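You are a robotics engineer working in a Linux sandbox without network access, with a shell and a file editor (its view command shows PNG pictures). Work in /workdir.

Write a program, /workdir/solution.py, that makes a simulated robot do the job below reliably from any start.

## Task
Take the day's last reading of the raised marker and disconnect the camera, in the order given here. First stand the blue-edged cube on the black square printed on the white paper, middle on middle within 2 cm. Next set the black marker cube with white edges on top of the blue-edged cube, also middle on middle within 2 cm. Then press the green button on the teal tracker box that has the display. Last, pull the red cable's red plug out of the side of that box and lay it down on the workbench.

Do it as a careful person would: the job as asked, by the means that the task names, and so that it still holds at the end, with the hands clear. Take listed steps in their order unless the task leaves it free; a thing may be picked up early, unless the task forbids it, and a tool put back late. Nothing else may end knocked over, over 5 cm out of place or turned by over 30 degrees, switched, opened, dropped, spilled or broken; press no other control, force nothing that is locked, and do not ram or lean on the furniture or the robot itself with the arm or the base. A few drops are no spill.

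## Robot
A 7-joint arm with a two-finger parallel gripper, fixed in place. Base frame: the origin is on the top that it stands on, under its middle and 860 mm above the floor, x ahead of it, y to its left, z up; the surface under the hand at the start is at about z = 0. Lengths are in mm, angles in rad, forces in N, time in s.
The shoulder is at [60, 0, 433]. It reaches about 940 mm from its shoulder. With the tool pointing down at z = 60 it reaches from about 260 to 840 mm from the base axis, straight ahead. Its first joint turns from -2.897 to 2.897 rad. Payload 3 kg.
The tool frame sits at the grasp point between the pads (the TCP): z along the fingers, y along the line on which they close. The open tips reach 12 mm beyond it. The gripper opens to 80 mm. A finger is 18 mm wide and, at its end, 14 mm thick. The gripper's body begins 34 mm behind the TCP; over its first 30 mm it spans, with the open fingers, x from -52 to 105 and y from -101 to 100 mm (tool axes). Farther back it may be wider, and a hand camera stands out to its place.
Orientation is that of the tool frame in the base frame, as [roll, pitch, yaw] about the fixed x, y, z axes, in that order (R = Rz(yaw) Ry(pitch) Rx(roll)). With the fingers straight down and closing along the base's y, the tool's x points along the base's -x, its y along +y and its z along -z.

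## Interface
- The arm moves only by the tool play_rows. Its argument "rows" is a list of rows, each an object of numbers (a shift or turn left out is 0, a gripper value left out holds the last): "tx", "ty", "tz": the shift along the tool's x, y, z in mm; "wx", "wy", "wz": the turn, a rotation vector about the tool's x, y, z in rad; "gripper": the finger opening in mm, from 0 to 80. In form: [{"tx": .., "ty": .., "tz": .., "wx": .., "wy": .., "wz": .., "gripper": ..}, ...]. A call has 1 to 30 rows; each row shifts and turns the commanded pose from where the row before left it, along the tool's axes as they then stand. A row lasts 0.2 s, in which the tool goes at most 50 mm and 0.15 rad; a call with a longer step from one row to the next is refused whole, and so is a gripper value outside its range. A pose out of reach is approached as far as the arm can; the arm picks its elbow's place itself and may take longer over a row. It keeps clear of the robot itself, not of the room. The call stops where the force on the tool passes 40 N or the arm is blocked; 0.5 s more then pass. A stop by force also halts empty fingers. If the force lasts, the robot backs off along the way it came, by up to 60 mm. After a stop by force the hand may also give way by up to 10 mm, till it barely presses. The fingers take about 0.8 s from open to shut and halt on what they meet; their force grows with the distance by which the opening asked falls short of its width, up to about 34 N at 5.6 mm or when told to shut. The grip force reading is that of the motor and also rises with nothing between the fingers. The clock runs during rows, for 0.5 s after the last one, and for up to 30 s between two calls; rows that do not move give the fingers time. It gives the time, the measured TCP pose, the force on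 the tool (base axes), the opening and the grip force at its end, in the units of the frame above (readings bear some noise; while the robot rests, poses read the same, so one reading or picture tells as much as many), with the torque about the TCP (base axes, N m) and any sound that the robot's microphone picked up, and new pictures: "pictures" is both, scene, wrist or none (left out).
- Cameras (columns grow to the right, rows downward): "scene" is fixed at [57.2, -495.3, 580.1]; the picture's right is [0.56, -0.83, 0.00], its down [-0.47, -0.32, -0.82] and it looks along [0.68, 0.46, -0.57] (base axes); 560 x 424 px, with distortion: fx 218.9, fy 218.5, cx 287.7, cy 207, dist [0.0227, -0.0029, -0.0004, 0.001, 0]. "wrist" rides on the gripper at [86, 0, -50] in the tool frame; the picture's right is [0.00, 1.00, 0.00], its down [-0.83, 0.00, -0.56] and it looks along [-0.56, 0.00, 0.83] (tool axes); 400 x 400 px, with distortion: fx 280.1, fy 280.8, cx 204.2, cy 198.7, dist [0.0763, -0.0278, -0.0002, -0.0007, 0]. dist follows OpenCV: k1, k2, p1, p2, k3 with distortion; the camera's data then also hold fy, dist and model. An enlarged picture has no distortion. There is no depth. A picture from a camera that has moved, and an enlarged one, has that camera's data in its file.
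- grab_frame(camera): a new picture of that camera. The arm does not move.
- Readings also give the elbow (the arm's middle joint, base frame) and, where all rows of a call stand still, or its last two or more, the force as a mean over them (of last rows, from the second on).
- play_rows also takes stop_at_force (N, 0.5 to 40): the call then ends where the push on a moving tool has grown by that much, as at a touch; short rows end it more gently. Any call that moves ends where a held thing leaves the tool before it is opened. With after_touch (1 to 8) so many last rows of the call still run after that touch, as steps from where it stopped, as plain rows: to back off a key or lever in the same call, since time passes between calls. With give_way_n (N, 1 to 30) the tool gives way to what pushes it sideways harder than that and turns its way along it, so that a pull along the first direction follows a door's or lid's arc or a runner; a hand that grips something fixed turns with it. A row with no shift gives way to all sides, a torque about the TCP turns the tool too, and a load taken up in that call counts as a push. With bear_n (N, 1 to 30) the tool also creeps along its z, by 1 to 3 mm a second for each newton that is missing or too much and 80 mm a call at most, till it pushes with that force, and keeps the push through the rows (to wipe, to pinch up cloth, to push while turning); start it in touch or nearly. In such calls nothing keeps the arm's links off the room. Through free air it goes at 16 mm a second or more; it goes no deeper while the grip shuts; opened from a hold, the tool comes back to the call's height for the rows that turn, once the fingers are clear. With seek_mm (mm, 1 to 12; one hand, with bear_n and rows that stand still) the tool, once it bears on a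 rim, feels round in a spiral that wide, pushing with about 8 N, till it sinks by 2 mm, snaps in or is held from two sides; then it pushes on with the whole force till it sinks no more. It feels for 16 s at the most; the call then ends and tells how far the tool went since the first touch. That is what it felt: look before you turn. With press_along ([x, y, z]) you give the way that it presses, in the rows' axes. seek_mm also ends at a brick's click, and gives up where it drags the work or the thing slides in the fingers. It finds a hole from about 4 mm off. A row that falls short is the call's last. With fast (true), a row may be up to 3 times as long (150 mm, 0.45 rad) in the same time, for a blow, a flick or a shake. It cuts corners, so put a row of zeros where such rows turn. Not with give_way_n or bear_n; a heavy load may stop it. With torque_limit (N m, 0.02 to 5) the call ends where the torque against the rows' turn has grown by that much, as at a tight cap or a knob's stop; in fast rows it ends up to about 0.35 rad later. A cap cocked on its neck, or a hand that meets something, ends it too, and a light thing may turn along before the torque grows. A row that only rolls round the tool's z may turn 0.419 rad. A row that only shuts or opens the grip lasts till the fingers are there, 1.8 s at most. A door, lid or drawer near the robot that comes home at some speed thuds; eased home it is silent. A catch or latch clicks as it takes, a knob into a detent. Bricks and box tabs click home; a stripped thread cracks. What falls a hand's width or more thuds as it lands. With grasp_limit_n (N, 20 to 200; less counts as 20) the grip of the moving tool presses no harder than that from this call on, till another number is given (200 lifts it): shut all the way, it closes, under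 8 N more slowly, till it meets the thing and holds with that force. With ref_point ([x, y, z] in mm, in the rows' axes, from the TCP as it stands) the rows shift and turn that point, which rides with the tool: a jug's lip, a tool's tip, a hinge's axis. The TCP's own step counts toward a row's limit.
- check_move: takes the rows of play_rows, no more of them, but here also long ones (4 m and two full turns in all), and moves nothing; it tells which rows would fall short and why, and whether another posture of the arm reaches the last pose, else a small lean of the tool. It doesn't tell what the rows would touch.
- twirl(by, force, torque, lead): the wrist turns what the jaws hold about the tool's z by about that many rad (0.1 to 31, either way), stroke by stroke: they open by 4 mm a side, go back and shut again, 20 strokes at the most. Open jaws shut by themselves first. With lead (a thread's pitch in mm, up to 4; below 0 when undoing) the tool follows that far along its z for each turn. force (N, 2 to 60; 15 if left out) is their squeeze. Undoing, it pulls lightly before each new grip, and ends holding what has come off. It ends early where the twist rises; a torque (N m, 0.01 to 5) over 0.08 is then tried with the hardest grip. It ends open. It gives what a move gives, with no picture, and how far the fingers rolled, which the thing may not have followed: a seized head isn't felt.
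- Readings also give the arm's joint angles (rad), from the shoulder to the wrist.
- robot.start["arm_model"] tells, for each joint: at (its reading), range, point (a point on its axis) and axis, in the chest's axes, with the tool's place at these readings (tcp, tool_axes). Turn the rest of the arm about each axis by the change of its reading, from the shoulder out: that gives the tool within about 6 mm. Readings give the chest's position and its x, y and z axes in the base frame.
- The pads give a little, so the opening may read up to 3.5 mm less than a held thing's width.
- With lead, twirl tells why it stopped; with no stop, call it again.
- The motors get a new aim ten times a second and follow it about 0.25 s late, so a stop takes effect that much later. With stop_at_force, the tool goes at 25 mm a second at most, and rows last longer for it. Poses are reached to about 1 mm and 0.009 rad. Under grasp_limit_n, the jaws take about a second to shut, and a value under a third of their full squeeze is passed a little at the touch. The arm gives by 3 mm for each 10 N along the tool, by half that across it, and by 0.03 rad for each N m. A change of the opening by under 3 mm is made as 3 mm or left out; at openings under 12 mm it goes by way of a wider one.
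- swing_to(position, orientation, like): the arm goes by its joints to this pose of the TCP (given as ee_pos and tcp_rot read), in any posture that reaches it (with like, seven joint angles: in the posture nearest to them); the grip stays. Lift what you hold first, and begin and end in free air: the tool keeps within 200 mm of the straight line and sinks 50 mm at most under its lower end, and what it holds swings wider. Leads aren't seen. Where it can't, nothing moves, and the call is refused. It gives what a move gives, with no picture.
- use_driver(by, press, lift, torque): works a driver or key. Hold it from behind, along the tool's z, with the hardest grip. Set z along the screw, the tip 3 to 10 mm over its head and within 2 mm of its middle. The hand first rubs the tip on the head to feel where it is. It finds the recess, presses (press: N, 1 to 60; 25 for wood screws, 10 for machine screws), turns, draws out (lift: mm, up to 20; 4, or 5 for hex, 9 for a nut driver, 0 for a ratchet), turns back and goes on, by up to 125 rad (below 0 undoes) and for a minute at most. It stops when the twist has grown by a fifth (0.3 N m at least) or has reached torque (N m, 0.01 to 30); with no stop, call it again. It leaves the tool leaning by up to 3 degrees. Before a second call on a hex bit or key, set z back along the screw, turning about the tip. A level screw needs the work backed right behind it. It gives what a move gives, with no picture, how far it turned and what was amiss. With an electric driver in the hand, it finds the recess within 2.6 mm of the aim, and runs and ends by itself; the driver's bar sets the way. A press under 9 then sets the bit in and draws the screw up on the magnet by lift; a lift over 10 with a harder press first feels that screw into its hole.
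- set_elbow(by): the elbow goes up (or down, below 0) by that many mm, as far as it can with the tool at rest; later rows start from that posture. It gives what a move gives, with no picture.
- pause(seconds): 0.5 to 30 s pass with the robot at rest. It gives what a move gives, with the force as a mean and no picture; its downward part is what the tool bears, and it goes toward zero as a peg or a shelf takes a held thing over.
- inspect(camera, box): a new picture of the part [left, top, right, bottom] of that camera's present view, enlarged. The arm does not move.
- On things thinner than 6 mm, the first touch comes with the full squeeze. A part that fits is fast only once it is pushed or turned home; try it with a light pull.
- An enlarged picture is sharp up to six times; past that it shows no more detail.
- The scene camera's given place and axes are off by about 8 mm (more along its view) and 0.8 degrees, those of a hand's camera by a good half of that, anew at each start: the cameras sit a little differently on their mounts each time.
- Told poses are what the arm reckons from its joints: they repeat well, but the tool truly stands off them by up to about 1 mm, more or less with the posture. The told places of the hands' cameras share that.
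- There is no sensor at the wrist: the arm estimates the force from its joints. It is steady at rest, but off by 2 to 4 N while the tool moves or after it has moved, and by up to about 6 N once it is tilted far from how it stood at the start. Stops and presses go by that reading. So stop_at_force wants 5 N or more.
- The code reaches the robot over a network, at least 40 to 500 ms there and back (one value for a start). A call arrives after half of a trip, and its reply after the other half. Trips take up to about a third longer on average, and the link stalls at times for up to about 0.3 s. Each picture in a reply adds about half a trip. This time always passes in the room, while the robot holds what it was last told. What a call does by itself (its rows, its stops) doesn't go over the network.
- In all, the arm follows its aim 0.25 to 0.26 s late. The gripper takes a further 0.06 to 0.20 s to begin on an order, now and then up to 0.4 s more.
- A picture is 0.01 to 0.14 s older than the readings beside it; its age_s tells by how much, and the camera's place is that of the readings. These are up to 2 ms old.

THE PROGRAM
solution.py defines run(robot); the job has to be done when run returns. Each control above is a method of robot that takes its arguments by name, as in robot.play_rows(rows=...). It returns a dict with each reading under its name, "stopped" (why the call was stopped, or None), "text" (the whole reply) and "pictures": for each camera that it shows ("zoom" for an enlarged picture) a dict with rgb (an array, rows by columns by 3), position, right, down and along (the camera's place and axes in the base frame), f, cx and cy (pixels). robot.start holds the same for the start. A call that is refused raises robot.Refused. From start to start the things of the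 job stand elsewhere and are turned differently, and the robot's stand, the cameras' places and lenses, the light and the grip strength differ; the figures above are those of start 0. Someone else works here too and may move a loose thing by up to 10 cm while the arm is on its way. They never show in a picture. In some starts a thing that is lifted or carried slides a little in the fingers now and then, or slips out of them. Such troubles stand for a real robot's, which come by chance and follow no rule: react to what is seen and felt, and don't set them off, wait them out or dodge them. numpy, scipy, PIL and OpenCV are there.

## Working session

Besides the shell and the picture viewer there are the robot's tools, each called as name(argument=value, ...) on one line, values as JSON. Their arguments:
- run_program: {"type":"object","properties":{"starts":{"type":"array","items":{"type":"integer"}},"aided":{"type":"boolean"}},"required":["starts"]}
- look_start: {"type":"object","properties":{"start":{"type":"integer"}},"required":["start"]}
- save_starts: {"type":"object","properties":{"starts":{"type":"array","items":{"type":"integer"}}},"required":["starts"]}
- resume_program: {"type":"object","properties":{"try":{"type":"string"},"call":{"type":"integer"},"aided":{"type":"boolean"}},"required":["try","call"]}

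Start 0 reads:
t: 0.0
ee_pos: [366.1, -153.1, 428.3]
tcp_rot: [-3.142, 0.0, 3.142]
force: [0.0, 0.0, 0.0]
torque: [0.0, 0.0, 0.0]
width: 80.0
grasp_force: 0.0
joint angles: [-0.094, -0.689, -0.34, 2.683, -0.237, 1.131, -0.26]
elbow: [-82.9, -13.9, 725.9]
chest position: [-0.0, -0.0, 433.0]
chest axes: [[1.0, 0.0004, 0.0], [-0.0004, 1.0, 0.0], [0.0, 0.0, 1.0]]
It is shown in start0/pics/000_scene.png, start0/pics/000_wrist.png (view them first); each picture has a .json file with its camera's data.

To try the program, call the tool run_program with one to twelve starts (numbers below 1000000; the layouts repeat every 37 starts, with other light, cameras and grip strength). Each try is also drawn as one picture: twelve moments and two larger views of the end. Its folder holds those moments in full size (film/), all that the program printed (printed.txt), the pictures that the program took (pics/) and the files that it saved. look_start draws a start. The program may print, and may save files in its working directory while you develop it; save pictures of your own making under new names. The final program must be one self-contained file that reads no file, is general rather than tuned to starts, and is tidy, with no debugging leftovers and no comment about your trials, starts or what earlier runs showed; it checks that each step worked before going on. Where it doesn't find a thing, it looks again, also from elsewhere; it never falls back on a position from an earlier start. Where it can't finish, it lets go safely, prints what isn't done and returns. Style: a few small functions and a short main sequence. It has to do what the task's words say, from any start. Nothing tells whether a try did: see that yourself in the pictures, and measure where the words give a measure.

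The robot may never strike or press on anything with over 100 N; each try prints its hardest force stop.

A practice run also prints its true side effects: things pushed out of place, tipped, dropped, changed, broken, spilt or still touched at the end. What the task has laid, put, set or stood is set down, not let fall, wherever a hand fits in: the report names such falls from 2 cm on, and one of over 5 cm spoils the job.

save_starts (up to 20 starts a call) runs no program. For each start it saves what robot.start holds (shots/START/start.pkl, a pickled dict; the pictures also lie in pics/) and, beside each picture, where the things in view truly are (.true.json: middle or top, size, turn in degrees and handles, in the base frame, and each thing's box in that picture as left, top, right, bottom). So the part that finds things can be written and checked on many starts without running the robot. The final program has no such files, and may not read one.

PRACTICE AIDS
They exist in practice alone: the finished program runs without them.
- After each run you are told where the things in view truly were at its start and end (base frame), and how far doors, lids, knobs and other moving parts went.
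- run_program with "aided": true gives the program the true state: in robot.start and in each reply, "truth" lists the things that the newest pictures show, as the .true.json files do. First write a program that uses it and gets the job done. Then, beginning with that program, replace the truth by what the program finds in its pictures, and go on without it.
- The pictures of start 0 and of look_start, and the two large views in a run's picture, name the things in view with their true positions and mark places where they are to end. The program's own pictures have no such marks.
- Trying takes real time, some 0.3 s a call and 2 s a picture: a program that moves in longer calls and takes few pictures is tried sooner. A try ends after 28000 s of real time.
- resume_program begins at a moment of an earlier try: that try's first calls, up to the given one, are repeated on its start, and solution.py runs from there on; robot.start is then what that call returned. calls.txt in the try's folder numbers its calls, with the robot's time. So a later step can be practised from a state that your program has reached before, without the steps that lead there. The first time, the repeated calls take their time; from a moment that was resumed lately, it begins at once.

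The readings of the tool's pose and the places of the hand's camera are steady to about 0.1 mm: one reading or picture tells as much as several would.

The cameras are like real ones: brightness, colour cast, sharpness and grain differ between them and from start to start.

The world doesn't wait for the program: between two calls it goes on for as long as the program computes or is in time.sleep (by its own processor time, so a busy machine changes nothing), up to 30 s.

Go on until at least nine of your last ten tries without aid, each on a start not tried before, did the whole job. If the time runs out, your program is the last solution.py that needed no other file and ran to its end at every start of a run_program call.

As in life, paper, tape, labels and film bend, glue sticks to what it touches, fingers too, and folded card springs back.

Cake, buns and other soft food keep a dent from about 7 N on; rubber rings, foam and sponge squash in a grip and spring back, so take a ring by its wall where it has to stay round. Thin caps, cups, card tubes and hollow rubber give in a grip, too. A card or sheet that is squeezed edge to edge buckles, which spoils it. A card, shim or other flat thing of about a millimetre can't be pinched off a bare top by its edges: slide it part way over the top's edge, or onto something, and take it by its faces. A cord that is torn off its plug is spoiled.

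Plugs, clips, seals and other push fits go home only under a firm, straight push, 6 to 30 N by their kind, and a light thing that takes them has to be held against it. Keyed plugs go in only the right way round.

```bash
cd /workdir; ls -laR . | head -50; cat start0/pics/*.json; nproc; free -g; python3 -c "import cv2, scipy, numpy; print(cv2.__version__, scipy.__version__, numpy.__version__)"; python3 --version; pip list 2>/dev/null
```

```text
.:
total 16
drwxr-xr-x  4 agent agent 4096 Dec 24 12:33 .
drwxr-xr-x 22 root  root  4096 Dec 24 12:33 ..
drwxr-xr-x  2 agent agent 4096 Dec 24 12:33 pics
drwxr-xr-x  3 agent agent 4096 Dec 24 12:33 start0

./pics:
total 8
drwxr-xr-x 2 agent agent 4096 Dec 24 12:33 .
drwxr-xr-x 4 agent agent 4096 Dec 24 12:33 ..

./start0:
total 12
drwxr-xr-x 3 agent agent 4096 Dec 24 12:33 .
drwxr-xr-x 4 agent agent 4096 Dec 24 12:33 ..
drwxr-xr-x 2 agent agent 4096 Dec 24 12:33 pics

./start0/pics:
total 552
drwxr-xr-x 2 agent agent   4096 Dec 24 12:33 .
drwxr-xr-x 3 agent agent   4096 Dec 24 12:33 ..
-rw-r--r-- 1 agent agent    272 Jan  1  1970 000_scene.json
-rw-r--r-- 1 agent agent 360422 Jan  1  1970 000_scene.png
-rw-r--r-- 1 agent agent    271 Jan  1  1970 000_wrist.json
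-rw-r--r-- 1 agent agent 187033 Jan  1  1970 000_wrist.png
{"position": [57.2, -495.3, 580.1], "right": [0.5553, -0.8317, 0.0], "down": [-0.4749, -0.3171, -0.8209], "along": [0.6827, 0.4558, -0.5711], "f": 218.9, "cx": 287.7, "cy": 207.0, "fy": 218.5, "dist": [0.0227, -0.0029, -0.0004, 0.001, 0], "model": "radial", "age_s": 0.03}{"position": [279.9, -153.3, 478.6], "right": [-0.001, 1.0, 0.0006], "down": [0.8264, 0.0005, 0.5632], "along": [0.5632, 0.001, -0.8264], "f": 280.1, "cx": 204.2, "cy": 198.7, "fy": 280.8, "dist": [0.0763, -0.0278, -0.0002, -0.0007, 0], "model": "radial", "age_s": 0.047}2
               total        used        free      shared  buff/cache   available
Mem:               3           0           3           0           0           3
Swap:              0           0           0
4.12.0 1.16.1 2.3.5
Python 3.13.15
```

View /workdir/start0/pics/000_scene.png

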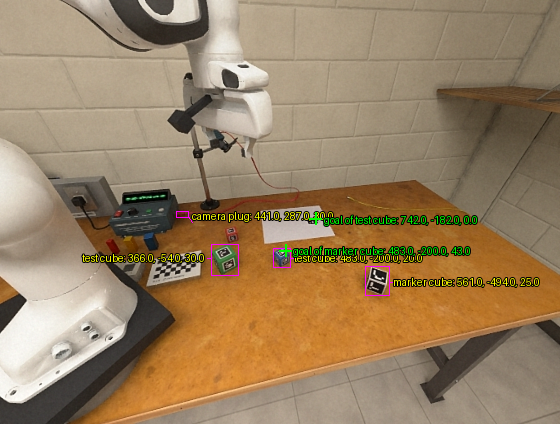

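View /workdir/start0/pics/000_wrist.png

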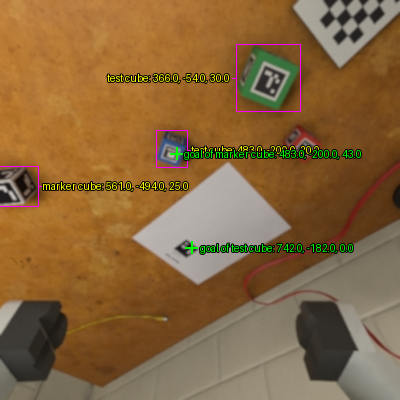

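save_starts(starts=[0,1,2,3,4,5,6,7,8,9,10,11,12,13,14,15,16,17,18,19])

```text
shots/0: start.pkl, pics/000_scene.true.json, pics/000_wrist.true.json
shots/1: start.pkl, pics/000_scene.true.json, pics/000_wrist.true.json
shots/2: start.pkl, pics/000_scene.true.json, pics/000_wrist.true.json
shots/3: start.pkl, pics/000_scene.true.json, pics/000_wrist.true.json
shots/4: start.pkl, pics/000_scene.true.json, pics/000_wrist.true.json
shots/5: start.pkl, pics/000_scene.true.json, pics/000_wrist.true.json
shots/6: start.pkl, pics/000_scene.true.json, pics/000_wrist.true.json
shots/7: start.pkl, pics/000_scene.true.json, pics/000_wrist.true.json
shots/8: start.pkl, pics/000_scene.true.json, pics/000_wrist.true.json
shots/9: start.pkl, pics/000_scene.true.json, pics/000_wrist.true.json
shots/10: start.pkl, pics/000_scene.true.json, pics/000_wrist.true.json
shots/11: start.pkl, pics/000_scene.true.json, pics/000_wrist.true.json
shots/12: start.pkl, pics/000_scene.true.json, pics/000_wrist.true.json
shots/13: start.pkl, pics/000_scene.true.json, pics/000_wrist.true.json
shots/14: start.pkl, pics/000_scene.true.json, pics/000_wrist.true.json
shots/15: start.pkl, pics/000_scene.true.json, pics/000_wrist.true.json
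shots/16: start.pkl, pics/000_scene.true.json, pics/000_wrist.true.json
shots/17: start.pkl, pics/000_scene.true.json, pics/000_wrist.true.json
shots/18: start.pkl, pics/000_scene.true.json, pics/000_wrist.true.json
shots/19: start.pkl, pics/000_scene.true.json, pics/000_wrist.true.json
```

look_start(start=1)

```text
t: 0.0
ee_pos: [429.2, 226.7, 376.3]
tcp_rot: [-3.141, 0.0, -3.14]
force: [0.0, 0.0, 0.0]
torque: [0.0, 0.0, 0.0]
width: 80.1
grasp_force: 0.1
joint angles: [0.513, -0.274, 0.037, 2.522, 0.012, 0.894, 0.541]
elbow: [53.1, -0.0, 760.0]
chest position: [0.0, -0.0, 433.0]
chest axes: [[1.0, 0.0004, 0.0], [-0.0004, 1.0, 0.0], [0.0, 0.0, 1.0]]
pictures: runs/002_start1/pics/000_scene.png, runs/002_start1/pics/000_wrist.png
```

save_starts(starts=[20,21,22,23,24,25,26,27,28,29,30,31,32,33,34,35,36])

```text
shots/20: start.pkl, pics/000_scene.true.json, pics/000_wrist.true.json
shots/21: start.pkl, pics/000_scene.true.json, pics/000_wrist.true.json
shots/22: start.pkl, pics/000_scene.true.json, pics/000_wrist.true.json
shots/23: start.pkl, pics/000_scene.true.json, pics/000_wrist.true.json
shots/24: start.pkl, pics/000_scene.true.json, pics/000_wrist.true.json
shots/25: start.pkl, pics/000_scene.true.json, pics/000_wrist.true.json
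shots/26: start.pkl, pics/000_scene.true.json, pics/000_wrist.true.json
shots/27: start.pkl, pics/000_scene.true.json, pics/000_wrist.true.json
shots/28: start.pkl, pics/000_scene.true.json, pics/000_wrist.true.json
shots/29: start.pkl, pics/000_scene.true.json, pics/000_wrist.true.json
shots/30: start.pkl, pics/000_scene.true.json, pics/000_wrist.true.json
shots/31: start.pkl, pics/000_scene.true.json, pics/000_wrist.true.json
shots/32: start.pkl, pics/000_scene.true.json, pics/000_wrist.true.json
shots/33: start.pkl, pics/000_scene.true.json, pics/000_wrist.true.json
shots/34: start.pkl, pics/000_scene.true.json, pics/000_wrist.true.json
shots/35: start.pkl, pics/000_scene.true.json, pics/000_wrist.true.json
shots/36: start.pkl, pics/000_scene.true.json, pics/000_wrist.true.json
```

```bash
cd /workdir; ls -R shots/0; cat shots/0/pics/*.true.json; echo; python3 -c "
import pickle
d=pickle.load(open('shots/0/start.pkl','rb'))
for k,v in d.items():
    if k=='pictures':
        for c,p in v.items():
            print(c,{a:(b.shape if hasattr(b,'shape') and b.ndim==3 else b) for a,b in p.items()})
    else: print(k,repr(v))
"
```

```text
shots/0:
pics
start.pkl

shots/0/pics:
000_scene.json
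000_scene.png
000_scene.true.json
000_wrist.json
000_wrist.png
000_wrist.true.json
{"time_s": 0.0, "things": [{"name": "test cube", "centre": [483.0, -200.0, 20.0], "size": [40.0, 40.0, 40.0], "yaw": -21.0, "tilt": 0, "foot_top_z": [0.0, 40.0], "box": [273, 248, 290, 267]}, {"name": "printed target", "top": [742.0, -182.0, 0.0], "size": [41.0, 41.0], "yaw": -45.0}, {"name": "marker cube", "centre": [561.0, -494.0, 25.0], "size": [50.0, 50.0, 50.0], "yaw": 8.0, "tilt": 0, "foot_top_z": [0.0, 50.0], "box": [365, 266, 389, 295]}, {"name": "camera plug", "centre": [441.0, 287.0, 30.0], "size": [20.0, 14.0, 55.0], "yaw": 45.0, "tilt": 90, "foot_top_z": [23.0, 37.0], "box": [176, 211, 188, 217]}, {"name": "test cube", "centre": [366.0, -54.0, 30.0], "size": [60.0, 60.0, 60.0], "yaw": -20.0, "tilt": 0, "foot_top_z": [0.0, 60.0], "box": [211, 244, 238, 275]}]}{"time_s": 0.0, "things": [{"name": "test cube", "centre": [483.0, -200.0, 20.0], "size": [40.0, 40.0, 40.0], "yaw": -21.0, "tilt": 0, "foot_top_z": [0.0, 40.0], "box": [156, 130, 187, 167]}, {"name": "printed target", "top": [742.0, -182.0, 0.0], "size": [41.0, 41.0], "yaw": -45.0}, {"name": "marker cube", "centre": [561.0, -494.0, 25.0], "size": [50.0, 50.0, 50.0], "yaw": 8.0, "tilt": 0, "foot_top_z": [0.0, 50.0], "box": [-1, 166, 38, 206]}, {"name": "camera plug", "centre": [441.0, 287.0, 30.0], "size": [20.0, 14.0, 55.0], "yaw": 45.0, "tilt": 90, "foot_top_z": [23.0, 37.0]}, {"name": "test cube", "centre": [366.0, -54.0, 30.0], "size": [60.0, 60.0, 60.0], "yaw": -20.0, "tilt": 0, "foot_top_z": [0.0, 60.0], "box": [236, 44, 300, 111]}]}
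stopped None
text 't: 0.0\nee_pos: [366.1, -153.1, 428.3]\ntcp_rot: [-3.142, 0.0, 3.142]\nforce: [0.0, 0.0, 0.0]\ntorque: [0.0, 0.0, 0.0]\nwidth: 80.0\ngrasp_force: 0.0\njoint angles: [-0.094, -0.689, -0.34, 2.683, -0.237, 1.131, -0.26]\nelbow: [-82.9, -13.9, 725.9]\nchest position: [-0.0, -0.0, 433.0]\nchest axes: [[1.0, 0.0004, 0.0], [-0.0004, 1.0, 0.0], [0.0, 0.0, 1.0]]'
t 0.0
ee_pos [366.1, -153.1, 428.3]
tcp_rot [-3.142, 0.0, 3.142]
force [0.0, 0.0, 0.0]
torque [0.0, 0.0, 0.0]
width 80.0
grasp_force 0.0
joint angles [-0.094, -0.689, -0.34, 2.683, -0.237, 1.131, -0.26]
elbow [-82.9, -13.9, 725.9]
chest position [-0.0, -0.0, 433.0]
chest axes [[1.0, 0.0004, 0.0], [-0.0004, 1.0, 0.0], [0.0, 0.0, 1.0]]
scene {'position': array([  57.2, -495.3,  580.1]), 'right': array([ 0.5553, -0.8317,  0.    ]), 'down': array([-0.4749, -0.3171, -0.8209]), 'along': array([ 0.6827,  0.4558, -0.5711]), 'f': 218.9, 'cx': 287.7, 'cy': 207.0, 'fy': 218.5, 'dist': array([ 0.0227, -0.0029, -0.0004,  0.001 ,  0.    ]), 'model': 'radial', 'age_s': 0.03, 'rgb': (424, 560, 3)}
wrist {'position': array([ 279.9, -153.3,  478.6]), 'right': array([-1.e-03,  1.e+00,  6.e-04]), 'down': array([8.264e-01, 5.000e-04, 5.632e-01]), 'along': array([ 0.5632,  0.001 , -0.8264]), 'f': 280.1, 'cx': 204.2, 'cy': 198.7, 'fy': 280.8, 'dist': array([ 0.0763, -0.0278, -0.0002, -0.0007,  0.    ]), 'model': 'radial', 'age_s': 0.047, 'rgb': (400, 400, 3)}
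arm_model {'at': [-0.09477, -0.68923, -0.34104, 2.6824, -0.23719, 1.13097, -0.25953], 'range': [[-2.86234, 2.86234], [-1.72788, 1.72788], [-2.86234, 2.86234], [0.10472, 3.03687], [-2.86234, 2.86234], [-0.57596, 3.12414], [-3.64774, 2.07694]], 'point': [[60.0, 0.0, 0.0], [60.0, 0.0, 0.0], [-140.1, 19.0, 243.9], [-83.0, -14.1, 293.3], [280.9, -130.7, 202.3], [280.9, -130.7, 202.3], [365.9, -153.3, 95.2]], 'axis': [[0.0, 0.0, 1.0], [0.0946, 0.9955, 0.0], [-0.6332, 0.0602, 0.7717], [0.3461, 0.9138, 0.2127], [0.8744, -0.232, -0.4261], [0.2565, 0.9665, 0.0001], [-0.0003, 0.0002, -1.0]], 'slides': [False, False, False, False, False, False, False], 'tcp': [365.9, -153.3, -4.8], 'tool_axes': [[-1.0, -0.0002, 0.0003], [-0.0002, 1.0, 0.0002], [-0.0003, 0.0002, -1.0]]}
```

View /workdir/runs/002_start1/pics/000_scene.png

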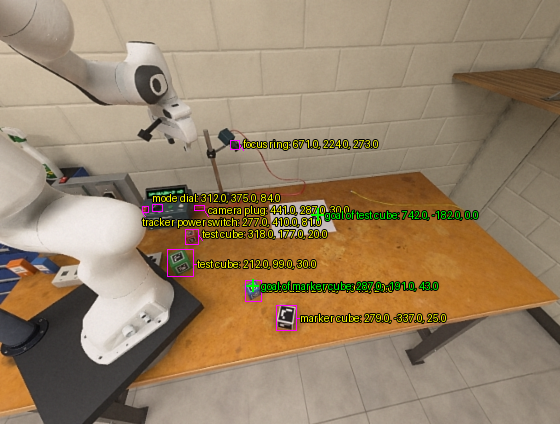

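```bash
cd /workdir; python3 -c "
import pickle,json
for s in range(37):
    d=pickle.load(open(f'shots/{s}/start.pkl','rb'))
    T={}
    for c in ['scene','wrist']:
        for t in json.load(open(f'shots/{s}/pics/000_{c}.true.json'))['things']:
            T[(t['name'],tuple(t.get('size',[])),tuple(t.get('centre',t.get('top',[]))))]=t
    print(s,'ee',d['ee_pos'],d['tcp_rot'],'cam',d['pictures']['scene']['position'],d['pictures']['scene']['f'],d['pictures']['wrist']['f'])
    print('    ','; '.join(f\"{k[0]} {[int(x) for x in k[1]]} {[int(x) for x in k[2]]} {t.get('yaw')}\" for k,t in sorted(T.items())))
"
```

```text
0 ee [366.1, -153.1, 428.3] [-3.142, 0.0, 3.142] cam [  57.2 -495.3  580.1] 218.9 280.1
     camera plug [20, 14, 55] [441, 287, 30] 45.0; marker cube [50, 50, 50] [561, -494, 25] 8.0; printed target [41, 41] [742, -182, 0] -45.0; test cube [40, 40, 40] [483, -200, 20] -21.0; test cube [60, 60, 60] [366, -54, 30] -20.0
1 ee [429.2, 226.7, 376.3] [-3.141, 0.0, -3.14] cam [  56.3 -495.6  738.8] 223.4 280.1
     camera plug [20, 14, 55] [441, 287, 30] 45.0; capture button [] [351, 337, 76] None; clear button [] [382, 306, 76] None; focus ring [] [671, 224, 273] None; lens cover [] [676, 170, 292] None; marker cube [50, 50, 50] [279, -337, 25] -66.0; mode dial [] [312, 375, 84] None; printed target [41, 41] [742, -182, 0] -45.0; test cube [40, 40, 40] [287, -191, 20] -114.0; test cube [40, 40, 40] [318, 177, 20] -33.0; test cube [60, 60, 60] [212, 99, 30] -20.0; tracker power switch [] [277, 410, 81] None
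2 ee [315.8, 244.9, 406.5] [3.14, 0.0, -3.141] cam [ 401.1 -641.6  579.8] 233.7 280.1
     calibration board [150, 110, 18] [259, 66, 9] -41.0; camera plug [20, 14, 55] [477, 252, 30] 45.0; capture button [] [386, 301, 76] None; clear button [] [417, 270, 76] None; focus ring [] [707, 189, 273] None; lens cover [] [712, 135, 292] None; marker cube [50, 50, 50] [389, -393, 25] 13.0; mode dial [] [347, 339, 84] None; peg block [150, 64, 34] [139, 200, 17] -45.0; printed target [41, 41] [777, -217, 0] -45.0; square peg [16, 16, 60] [191, 311, 30] -50.0; square peg [22, 22, 60] [230, 272, 30] -45.0; square peg [28, 28, 60] [276, 226, 30] -40.0; test cube [40, 40, 40] [580, -314, 20] 122.0; tracker plug [30, 47, 46] [264, 547, 99] -45.0; tracker power switch [] [312, 375, 81] None
3 ee [400.1, -274.4, 405.1] [3.142, 0.0, 3.14] cam [ 224.7 -494.   578.9] 257.7 280.1
     camera cable [] [407, -480, 63] None; camera plug [20, 14, 55] [740, -365, 30] -90.0; capture button [] [840, -336, 76] None; focus ring [] [533, -483, 273] None; lens cover [] [491, -448, 292] None; marker cube [50, 50, 50] [250, 239, 25] 27.0; paper sheet [] [271, -250, 0] None; printed target [41, 41] [196, -246, 0] 180.0; test cube [40, 40, 40] [476, 193, 20] -162.0
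4 ee [431.1, -178.3, 368.2] [-3.141, 0.0, 3.141] cam [  56.  -494.4  579.5] 268.2 280.1
     camera plug [20, 14, 55] [442, 287, 30] 45.0; marker cube [50, 50, 50] [451, -242, 25] -163.0; printed target [41, 41] [742, -182, 0] -45.0; test cube [40, 40, 40] [308, -285, 20] -16.0
5 ee [55.0, 436.0, 372.6] [-3.141, 0.0, -3.14] cam [398.6 645.7 736.6] 274.2 280.1
     camera plug [20, 14, 55] [711, 407, 30] -45.0; capture button [] [761, 498, 76] None; marker cube [50, 50, 50] [37, 461, 25] -63.0; printed target [41, 41] [242, 107, 0] -135.0; test cube [40, 40, 40] [264, 595, 20] 168.0
6 ee [423.3, -33.8, 343.0] [-3.141, 0.0, 3.14] cam [ 402.8 -496.8  736.5] 256.2 280.1
     camera plug [20, 14, 55] [640, -465, 30] -90.0; capture button [] [740, -436, 76] None; marker cube [50, 50, 50] [329, 135, 25] 39.0; printed target [41, 41] [96, -346, 0] 180.0; test cube [40, 40, 40] [405, 40, 20] 101.0; test cube [40, 40, 40] [615, -253, 20] -168.0; test cube [60, 60, 60] [635, -123, 30] -155.0
7 ee [444.6, -28.4, 362.9] [3.141, 0.0, -3.139] cam [ 221.5 -493.2  738.2] 256.0 280.1
     calibration board [150, 110, 18] [223, 103, 9] -41.0; camera plug [20, 14, 55] [441, 287, 30] 45.0; lens cover [] [676, 170, 292] None; marker cube [50, 50, 50] [545, -369, 25] -160.0; paper sheet [] [692, -126, 0] None; printed target [41, 41] [742, -182, 0] -45.0; test cube [40, 40, 40] [281, -327, 20] -171.0; test cube [40, 40, 40] [431, 64, 20] -33.0; test cube [60, 60, 60] [325, -14, 30] -20.0
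8 ee [442.8, 54.0, 355.7] [-3.142, 0.002, -3.14] cam [  53.9 -493.   739.3] 255.2 280.1
     calibration board [150, 110, 18] [210, 196, 9] -41.0; camera plug [20, 14, 55] [477, 252, 30] 45.0; clear button [] [417, 270, 76] None; focus ring [] [707, 189, 273] None; marker cube [50, 50, 50] [663, -445, 25] 64.0; mode dial [] [347, 339, 84] None; printed target [41, 41] [777, -217, 0] -45.0; test cube [40, 40, 40] [400, -302, 20] 73.0; test cube [40, 40, 40] [419, 157, 20] -33.0; test cube [60, 60, 60] [313, 79, 30] -20.0; tracker power switch [] [312, 375, 81] None
9 ee [464.6, -139.4, 332.8] [3.14, 0.0, 3.142] cam [ 224.7 -643.3  739.5] 279.8 280.1
     camera plug [20, 14, 55] [442, 287, 30] 45.0; marker cube [50, 50, 50] [288, -271, 25] -137.0; paper sheet [] [692, -127, 0] None; printed target [41, 41] [742, -182, 0] -45.0; test cube [40, 40, 40] [334, -78, 20] 134.0
10 ee [434.4, 281.6, 370.9] [-3.141, 0.0, -3.141] cam [220.6 643.4 738. ] 254.6 280.1
     camera plug [20, 14, 55] [209, 515, 30] 90.0; capture button [] [110, 486, 76] None; focus ring [] [416, 633, 273] None; lens cover [] [458, 598, 292] None; marker cube [50, 50, 50] [863, 17, 25] -167.0; printed target [41, 41] [753, 396, 0] 0.0; test cube [40, 40, 40] [276, 350, 20] 12.0; test cube [40, 40, 40] [438, 109, 20] -111.0; test cube [60, 60, 60] [256, 220, 30] 25.0
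11 ee [535.1, 54.1, 376.2] [-3.141, 0.0, 3.141] cam [ 226.5 -496.3  738.7] 235.5 280.1
     camera cable [] [794, 97, 63] None; camera plug [20, 14, 55] [477, 251, 30] 45.0; lens cover [] [712, 134, 292] None; marker cube [50, 50, 50] [572, -562, 25] -118.0; mode dial [] [347, 339, 84] None; printed target [41, 41] [777, -217, 0] -45.0; test cube [40, 40, 40] [424, 71, 20] -33.0; test cube [40, 40, 40] [425, -353, 20] -40.0; test cube [60, 60, 60] [318, -7, 30] -20.0
12 ee [441.1, 344.6, 348.0] [3.142, 0.0, -3.142] cam [  56.2 -644.2  739.9] 300.0 280.1
     camera plug [20, 14, 55] [442, 287, 30] 45.0; capture button [] [351, 337, 76] None; clear button [] [382, 305, 76] None; focus ring [] [671, 224, 273] None; lens cover [] [676, 170, 292] None; marker cube [50, 50, 50] [416, -409, 25] -118.0; mode dial [] [312, 375, 84] None; printed target [41, 41] [742, -182, 0] -45.0; square peg [22, 22, 60] [149, 353, 30] -46.0; square peg [28, 28, 60] [194, 308, 30] -40.0; test cube [40, 40, 40] [337, -52, 20] 125.0; test cube [40, 40, 40] [387, 107, 20] -33.0; tracker cord [] [235, 527, 20] None; tracker power switch [] [277, 410, 81] None
13 ee [456.4, -164.6, 341.8] [3.141, 0.0, 3.14] cam [223.4 491.7 740.5] 256.7 280.1
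     camera plug [20, 14, 55] [690, -415, 30] -90.0; capture button [] [790, -386, 76] None; focus ring [] [483, -533, 273] None; lens cover [] [441, -498, 292] None; marker cube [50, 50, 50] [368, 86, 25] 175.0; paper sheet [] [221, -300, 0] None; printed target [41, 41] [146, -296, 0] 180.0; test cube [40, 40, 40] [461, 109, 20] 22.0; test cube [40, 40, 40] [665, -189, 20] -168.0; test cube [60, 60, 60] [685, -59, 30] -155.0
14 ee [521.4, -22.1, 338.0] [-3.142, 0.0, -3.138] cam [ 222.2 -492.9  578.7] 232.5 280.1
     camera cable [] [759, 132, 63] None; camera plug [20, 14, 55] [441, 287, 30] 45.0; marker cube [50, 50, 50] [467, -416, 25] 48.0; paper sheet [] [692, -126, 0] None; printed target [41, 41] [742, -182, 0] -45.0; test cube [40, 40, 40] [370, 125, 20] -33.0; test cube [40, 40, 40] [541, -285, 20] -32.0; test cube [60, 60, 60] [264, 47, 30] -20.0
15 ee [517.6, 212.8, 359.9] [3.141, 0.0, 3.142] cam [ 57.1 645.3 579.9] 296.9 280.1
     calibration board [150, 110, 18] [621, 426, 9] -131.0; camera plug [20, 14, 55] [782, 53, 30] -45.0; capture button [] [832, 144, 76] None; clear button [] [800, 113, 76] None; focus ring [] [719, -176, 273] None; lens cover [] [665, -181, 292] None; marker cube [50, 50, 50] [228, 255, 25] 155.0; mode dial [] [870, 183, 84] None; printed target [41, 41] [313, -247, 0] -135.0; test cube [40, 40, 40] [335, 257, 20] 5.0; test cube [40, 40, 40] [582, 217, 20] -123.0; test cube [60, 60, 60] [504, 323, 30] -110.0
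16 ee [434.0, 217.0, 336.5] [-3.142, 0.0, -3.141] cam [ 56.5 647.  738.4] 291.8 280.1
     camera plug [20, 14, 55] [782, 195, 30] -45.0; capture button [] [832, 286, 76] None; marker cube [50, 50, 50] [165, 330, 25] 56.0; paper sheet [] [368, -55, 0] None; printed target [41, 41] [313, -106, 0] -135.0; test cube [40, 40, 40] [239, 448, 20] 26.0; test cube [40, 40, 40] [512, 429, 20] -123.0; test cube [60, 60, 60] [434, 535, 30] -110.0
17 ee [424.5, -61.1, 348.9] [-3.14, 0.0, -3.14] cam [ 220.8 -643.2  738.1] 256.3 280.1
     camera plug [20, 14, 55] [441, 287, 30] 45.0; focus ring [] [671, 224, 273] None; lens cover [] [676, 170, 292] None; marker cube [50, 50, 50] [398, -331, 25] -164.0; paper sheet [] [692, -126, 0] None; printed target [41, 41] [742, -182, 0] -45.0; test cube [40, 40, 40] [406, 89, 20] -33.0; test cube [40, 40, 40] [431, -145, 20] -102.0; test cube [60, 60, 60] [300, 11, 30] -20.0
18 ee [411.1, 164.5, 405.9] [-3.142, 0.002, -3.14] cam [ 222.  -643.   738.6] 233.2 280.1
     camera plug [20, 14, 55] [441, 287, 30] 45.0; capture button [] [351, 337, 76] None; clear button [] [382, 306, 76] None; focus ring [] [671, 224, 273] None; lens cover [] [676, 170, 292] None; marker cube [50, 50, 50] [538, -471, 25] 5.0; mode dial [] [312, 375, 84] None; printed target [41, 41] [742, -182, 0] -45.0; square peg [28, 28, 60] [208, 294, 30] -40.0; test cube [40, 40, 40] [378, -235, 20] 16.0; test cube [40, 40, 40] [402, 93, 20] -33.0; test cube [60, 60, 60] [296, 16, 30] -20.0
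19 ee [467.7, 129.5, 379.6] [3.141, 0.0, -3.14] cam [ 226.  -644.4  739.6] 247.6 280.1
     camera cable [] [759, 132, 63] None; camera plug [20, 14, 55] [441, 287, 30] 45.0; clear button [] [382, 306, 76] None; focus ring [] [671, 224, 273] None; lens cover [] [676, 170, 292] None; marker cube [50, 50, 50] [381, -396, 25] -37.0; mode dial [] [312, 375, 84] None; printed target [41, 41] [742, -182, 0] -45.0; test cube [40, 40, 40] [412, 83, 20] -33.0; test cube [40, 40, 40] [532, -326, 20] -169.0; test cube [60, 60, 60] [306, 5, 30] -20.0
20 ee [309.7, -254.8, 359.6] [-3.142, 0.002, -3.142] cam [ 400.8 -492.6  578.7] 239.4 280.1
     camera plug [20, 14, 55] [441, 287, 30] 45.0; marker cube [50, 50, 50] [272, -153, 25] -161.0; printed target [41, 41] [742, -182, 0] -45.0; test cube [40, 40, 40] [403, -319, 20] -4.0
21 ee [471.1, 115.3, 332.5] [-3.142, 0.0, -3.142] cam [  53.7 -643.2  739. ] 248.6 280.1
     calibration board [150, 110, 18] [241, 84, 9] -41.0; camera cable [] [759, 132, 63] None; camera plug [20, 14, 55] [442, 287, 30] 45.0; clear button [] [382, 305, 76] None; focus ring [] [671, 224, 273] None; lens cover [] [676, 170, 292] None; marker cube [50, 50, 50] [573, -457, 25] -69.0; mode dial [] [312, 375, 84] None; printed target [41, 41] [742, -182, 0] -45.0; square peg [22, 22, 60] [212, 290, 30] -46.0; square peg [28, 28, 60] [257, 245, 30] -40.0; test cube [40, 40, 40] [421, -354, 20] -149.0; test cube [40, 40, 40] [450, 45, 20] -33.0; test cube [60, 60, 60] [344, -33, 30] -20.0
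22 ee [524.1, -17.5, 394.5] [3.141, 0.0, 3.142] cam [224.9 645.6 737.8] 218.5 280.1
     camera cable [] [627, -193, 63] None; camera plug [20, 14, 55] [782, 124, 30] -45.0; capture button [] [832, 215, 76] None; focus ring [] [719, -105, 273] None; lens cover [] [665, -111, 292] None; marker cube [50, 50, 50] [446, 258, 25] -147.0; paper sheet [] [368, -126, 0] None; printed target [41, 41] [313, -176, 0] -135.0; test cube [40, 40, 40] [337, 332, 20] -83.0
23 ee [486.0, 221.9, 408.4] [-3.141, 0.0, -3.141] cam [405.4 641.9 582.3] 245.7 280.1
     camera plug [20, 14, 55] [741, -365, 30] -90.0; marker cube [50, 50, 50] [362, 91, 25] 48.0; printed target [41, 41] [197, -246, 0] 180.0; test cube [40, 40, 40] [587, 171, 20] -174.0
24 ee [459.5, -71.2, 376.6] [-3.142, 0.0, 3.141] cam [  56.9 -499.3  738.2] 213.7 280.1
     calibration board [150, 110, 18] [273, 52, 9] -41.0; camera plug [20, 14, 55] [441, 287, 30] 45.0; capture button [] [351, 337, 76] None; marker cube [50, 50, 50] [500, -578, 25] 146.0; paper sheet [] [692, -126, 0] None; printed target [41, 41] [742, -182, 0] -45.0; test cube [40, 40, 40] [386, -357, 20] 60.0; test cube [40, 40, 40] [482, 14, 20] -33.0; test cube [60, 60, 60] [375, -64, 30] -20.0
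25 ee [256.0, -280.7, 413.3] [3.141, 0.0, -3.14] cam [  55.6 -493.4  580.2] 264.5 280.1
     camera plug [20, 14, 55] [477, 252, 30] 45.0; marker cube [50, 50, 50] [666, -495, 25] -75.0; printed target [41, 41] [777, -217, 0] -45.0; test cube [40, 40, 40] [298, -230, 20] 165.0
26 ee [484.1, -27.9, 388.9] [3.14, -0.002, -3.14] cam [ 221.9 -493.1  738.4] 214.5 280.1
     camera plug [20, 14, 55] [691, -415, 30] -90.0; capture button [] [790, -386, 76] None; marker cube [50, 50, 50] [199, 108, 25] 131.0; printed target [41, 41] [147, -296, 0] 180.0; test cube [40, 40, 40] [419, 113, 20] 54.0; test cube [40, 40, 40] [665, -144, 20] -168.0; test cube [60, 60, 60] [685, -14, 30] -155.0
27 ee [540.3, -50.6, 349.5] [3.141, 0.0, 3.141] cam [  55.3 -493.2  580. ] 217.8 280.1
     camera cable [] [759, 132, 63] None; camera plug [20, 14, 55] [442, 287, 30] 45.0; focus ring [] [671, 224, 273] None; marker cube [50, 50, 50] [370, -425, 25] -52.0; paper sheet [] [692, -127, 0] None; printed target [41, 41] [742, -182, 0] -45.0; test cube [40, 40, 40] [325, -260, 20] 134.0; test cube [40, 40, 40] [432, 63, 20] -33.0; test cube [60, 60, 60] [326, -15, 30] -20.0
28 ee [524.0, 4.4, 363.7] [3.142, 0.0, 3.142] cam [ 224.9 -644.9  738.3] 257.6 280.1
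     camera plug [20, 14, 55] [209, 515, 30] 90.0; marker cube [50, 50, 50] [654, 7, 25] 137.0; printed target [41, 41] [753, 396, 0] 0.0; test cube [40, 40, 40] [530, -10, 20] 81.0; test cube [60, 60, 60] [332, 220, 30] 25.0
29 ee [422.1, 87.9, 415.9] [-3.141, 0.0, -3.141] cam [ 219.1 -494.9  736.9] 201.0 280.1
     calibration board [150, 110, 18] [271, 55, 9] -41.0; camera plug [20, 14, 55] [441, 287, 30] 45.0; clear button [] [382, 306, 76] None; focus ring [] [671, 224, 273] None; lens cover [] [676, 170, 292] None; marker cube [50, 50, 50] [574, -512, 25] 135.0; printed target [41, 41] [742, -182, 0] -45.0; square peg [28, 28, 60] [286, 216, 30] -40.0; test cube [40, 40, 40] [479, 16, 20] -33.0; test cube [40, 40, 40] [610, -321, 20] -78.0; test cube [60, 60, 60] [373, -62, 30] -20.0
30 ee [452.5, 138.0, 358.5] [3.141, 0.0, 3.141] cam [ 403.5 -494.9  737.6] 283.3 280.1
     calibration board [150, 110, 18] [207, 118, 9] -41.0; camera cable [] [759, 132, 63] None; camera plug [20, 14, 55] [441, 287, 30] 45.0; capture button [] [351, 337, 76] None; clear button [] [382, 306, 76] None; focus ring [] [671, 224, 273] None; lens cover [] [676, 170, 292] None; marker cube [50, 50, 50] [406, -359, 25] 119.0; mode dial [] [312, 375, 84] None; printed target [41, 41] [742, -182, 0] -45.0; square peg [28, 28, 60] [223, 279, 30] -40.0; test cube [40, 40, 40] [416, 79, 20] -33.0; test cube [40, 40, 40] [417, -168, 20] -144.0; test cube [60, 60, 60] [310, 2, 30] -20.0; tracker power switch [] [277, 410, 81] None
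31 ee [390.2, 176.6, 412.4] [-3.141, 0.0, -3.141] cam [ 222.7 -493.4  738.3] 230.4 280.1
     camera plug [20, 14, 55] [740, -365, 30] -90.0; capture button [] [840, -336, 76] None; marker cube [50, 50, 50] [254, 91, 25] -36.0; printed target [41, 41] [196, -246, 0] 180.0; test cube [40, 40, 40] [453, 2, 20] -162.0
32 ee [553.5, 18.2, 432.4] [3.141, 0.0, -3.142] cam [220.5 641.  740.7] 261.9 280.1
     camera plug [20, 14, 55] [740, -365, 30] -90.0; capture button [] [840, -336, 76] None; marker cube [50, 50, 50] [357, 143, 25] 139.0; printed target [41, 41] [196, -246, 0] 180.0; test cube [40, 40, 40] [473, 112, 20] -166.0; test cube [60, 60, 60] [735, 49, 30] -155.0
33 ee [552.1, 34.0, 363.0] [3.141, 0.0, -3.141] cam [ 398.3 -643.8  737.8] 253.0 280.1
     camera cable [] [759, 132, 63] None; camera plug [20, 14, 55] [442, 287, 30] 45.0; focus ring [] [671, 224, 273] None; lens cover [] [676, 170, 292] None; marker cube [50, 50, 50] [452, -209, 25] 44.0; paper sheet [] [692, -127, 0] None; printed target [41, 41] [742, -182, 0] -45.0; test cube [40, 40, 40] [375, 184, 20] -33.0; test cube [40, 40, 40] [377, -50, 20] 33.0; test cube [60, 60, 60] [269, 106, 30] -20.0
34 ee [385.9, 309.4, 404.6] [3.141, 0.0, -3.141] cam [  52.8 -493.4  738.3] 228.4 280.1
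     camera plug [20, 14, 55] [441, 287, 30] 45.0; capture button [] [351, 337, 76] None; clear button [] [382, 306, 76] None; focus ring [] [671, 224, 273] None; lens cover [] [676, 170, 292] None; marker cube [50, 50, 50] [390, -431, 25] -33.0; mode dial [] [312, 375, 84] None; printed target [41, 41] [742, -182, 0] -45.0; test cube [40, 40, 40] [281, -179, 20] -105.0; test cube [40, 40, 40] [370, 180, 20] -33.0; test cube [60, 60, 60] [264, 102, 30] -20.0
35 ee [422.8, -43.5, 362.3] [-3.141, 0.0, 3.141] cam [ 54.9 643.9 579.1] 217.3 280.1
     camera cable [] [627, -51, 63] None; camera plug [20, 14, 55] [782, 266, 30] -45.0; capture button [] [831, 357, 76] None; focus ring [] [719, 36, 273] None; lens cover [] [665, 31, 292] None; marker cube [50, 50, 50] [37, 323, 25] 117.0; paper sheet [] [368, 15, 0] None; printed target [41, 41] [313, -35, 0] -135.0; test cube [40, 40, 40] [239, 519, 20] 118.0
36 ee [476.1, 148.1, 387.2] [3.142, 0.0, -3.14] cam [ 217.2 -643.8  738.1] 214.1 280.1
     camera cable [] [759, 132, 63] None; camera plug [20, 14, 55] [441, 287, 30] 45.0; clear button [] [382, 306, 76] None; focus ring [] [671, 224, 273] None; lens cover [] [676, 170, 292] None; marker cube [50, 50, 50] [458, -406, 25] 48.0; mode dial [] [312, 375, 84] None; printed target [41, 41] [742, -182, 0] -45.0; test cube [40, 40, 40] [368, 127, 20] -33.0; test cube [40, 40, 40] [380, -181, 20] -160.0; test cube [60, 60, 60] [262, 49, 30] -20.0
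```

```bash
cd /workdir; mkdir -p dev; cat > dev/mont.py <<'E'
import pickle,cv2,numpy as np,sys
def mont(ims,n):
    h=max(i.shape[0] for i in ims); w=max(i.shape[1] for i in ims)
    ims=[cv2.copyMakeBorder(i,0,h-i.shape[0],0,w-i.shape[1],cv2.BORDER_CONSTANT) for i in ims]
    while len(ims)%n: ims.append(np.zeros_like(ims[0]))
    return np.vstack([np.hstack(ims[i:i+n]) for i in range(0,len(ims),n)])
if __name__=='__main__':
    for k in range(0,36,12):
        ims=[]
        for s in range(k,k+12):
            d=pickle.load(open(f'shots/{s}/start.pkl','rb'))
            im=d['pictures']['scene']['rgb'][:,:,::-1].copy()
            cv2.putText(im,str(s),(5,20),0,.7,(0,0,255),2)
            ims.append(im)
        cv2.imwrite(f'dev/scene{k}.png',mont(ims,3))
E
python3 dev/mont.py
```

```text
(no output)
```

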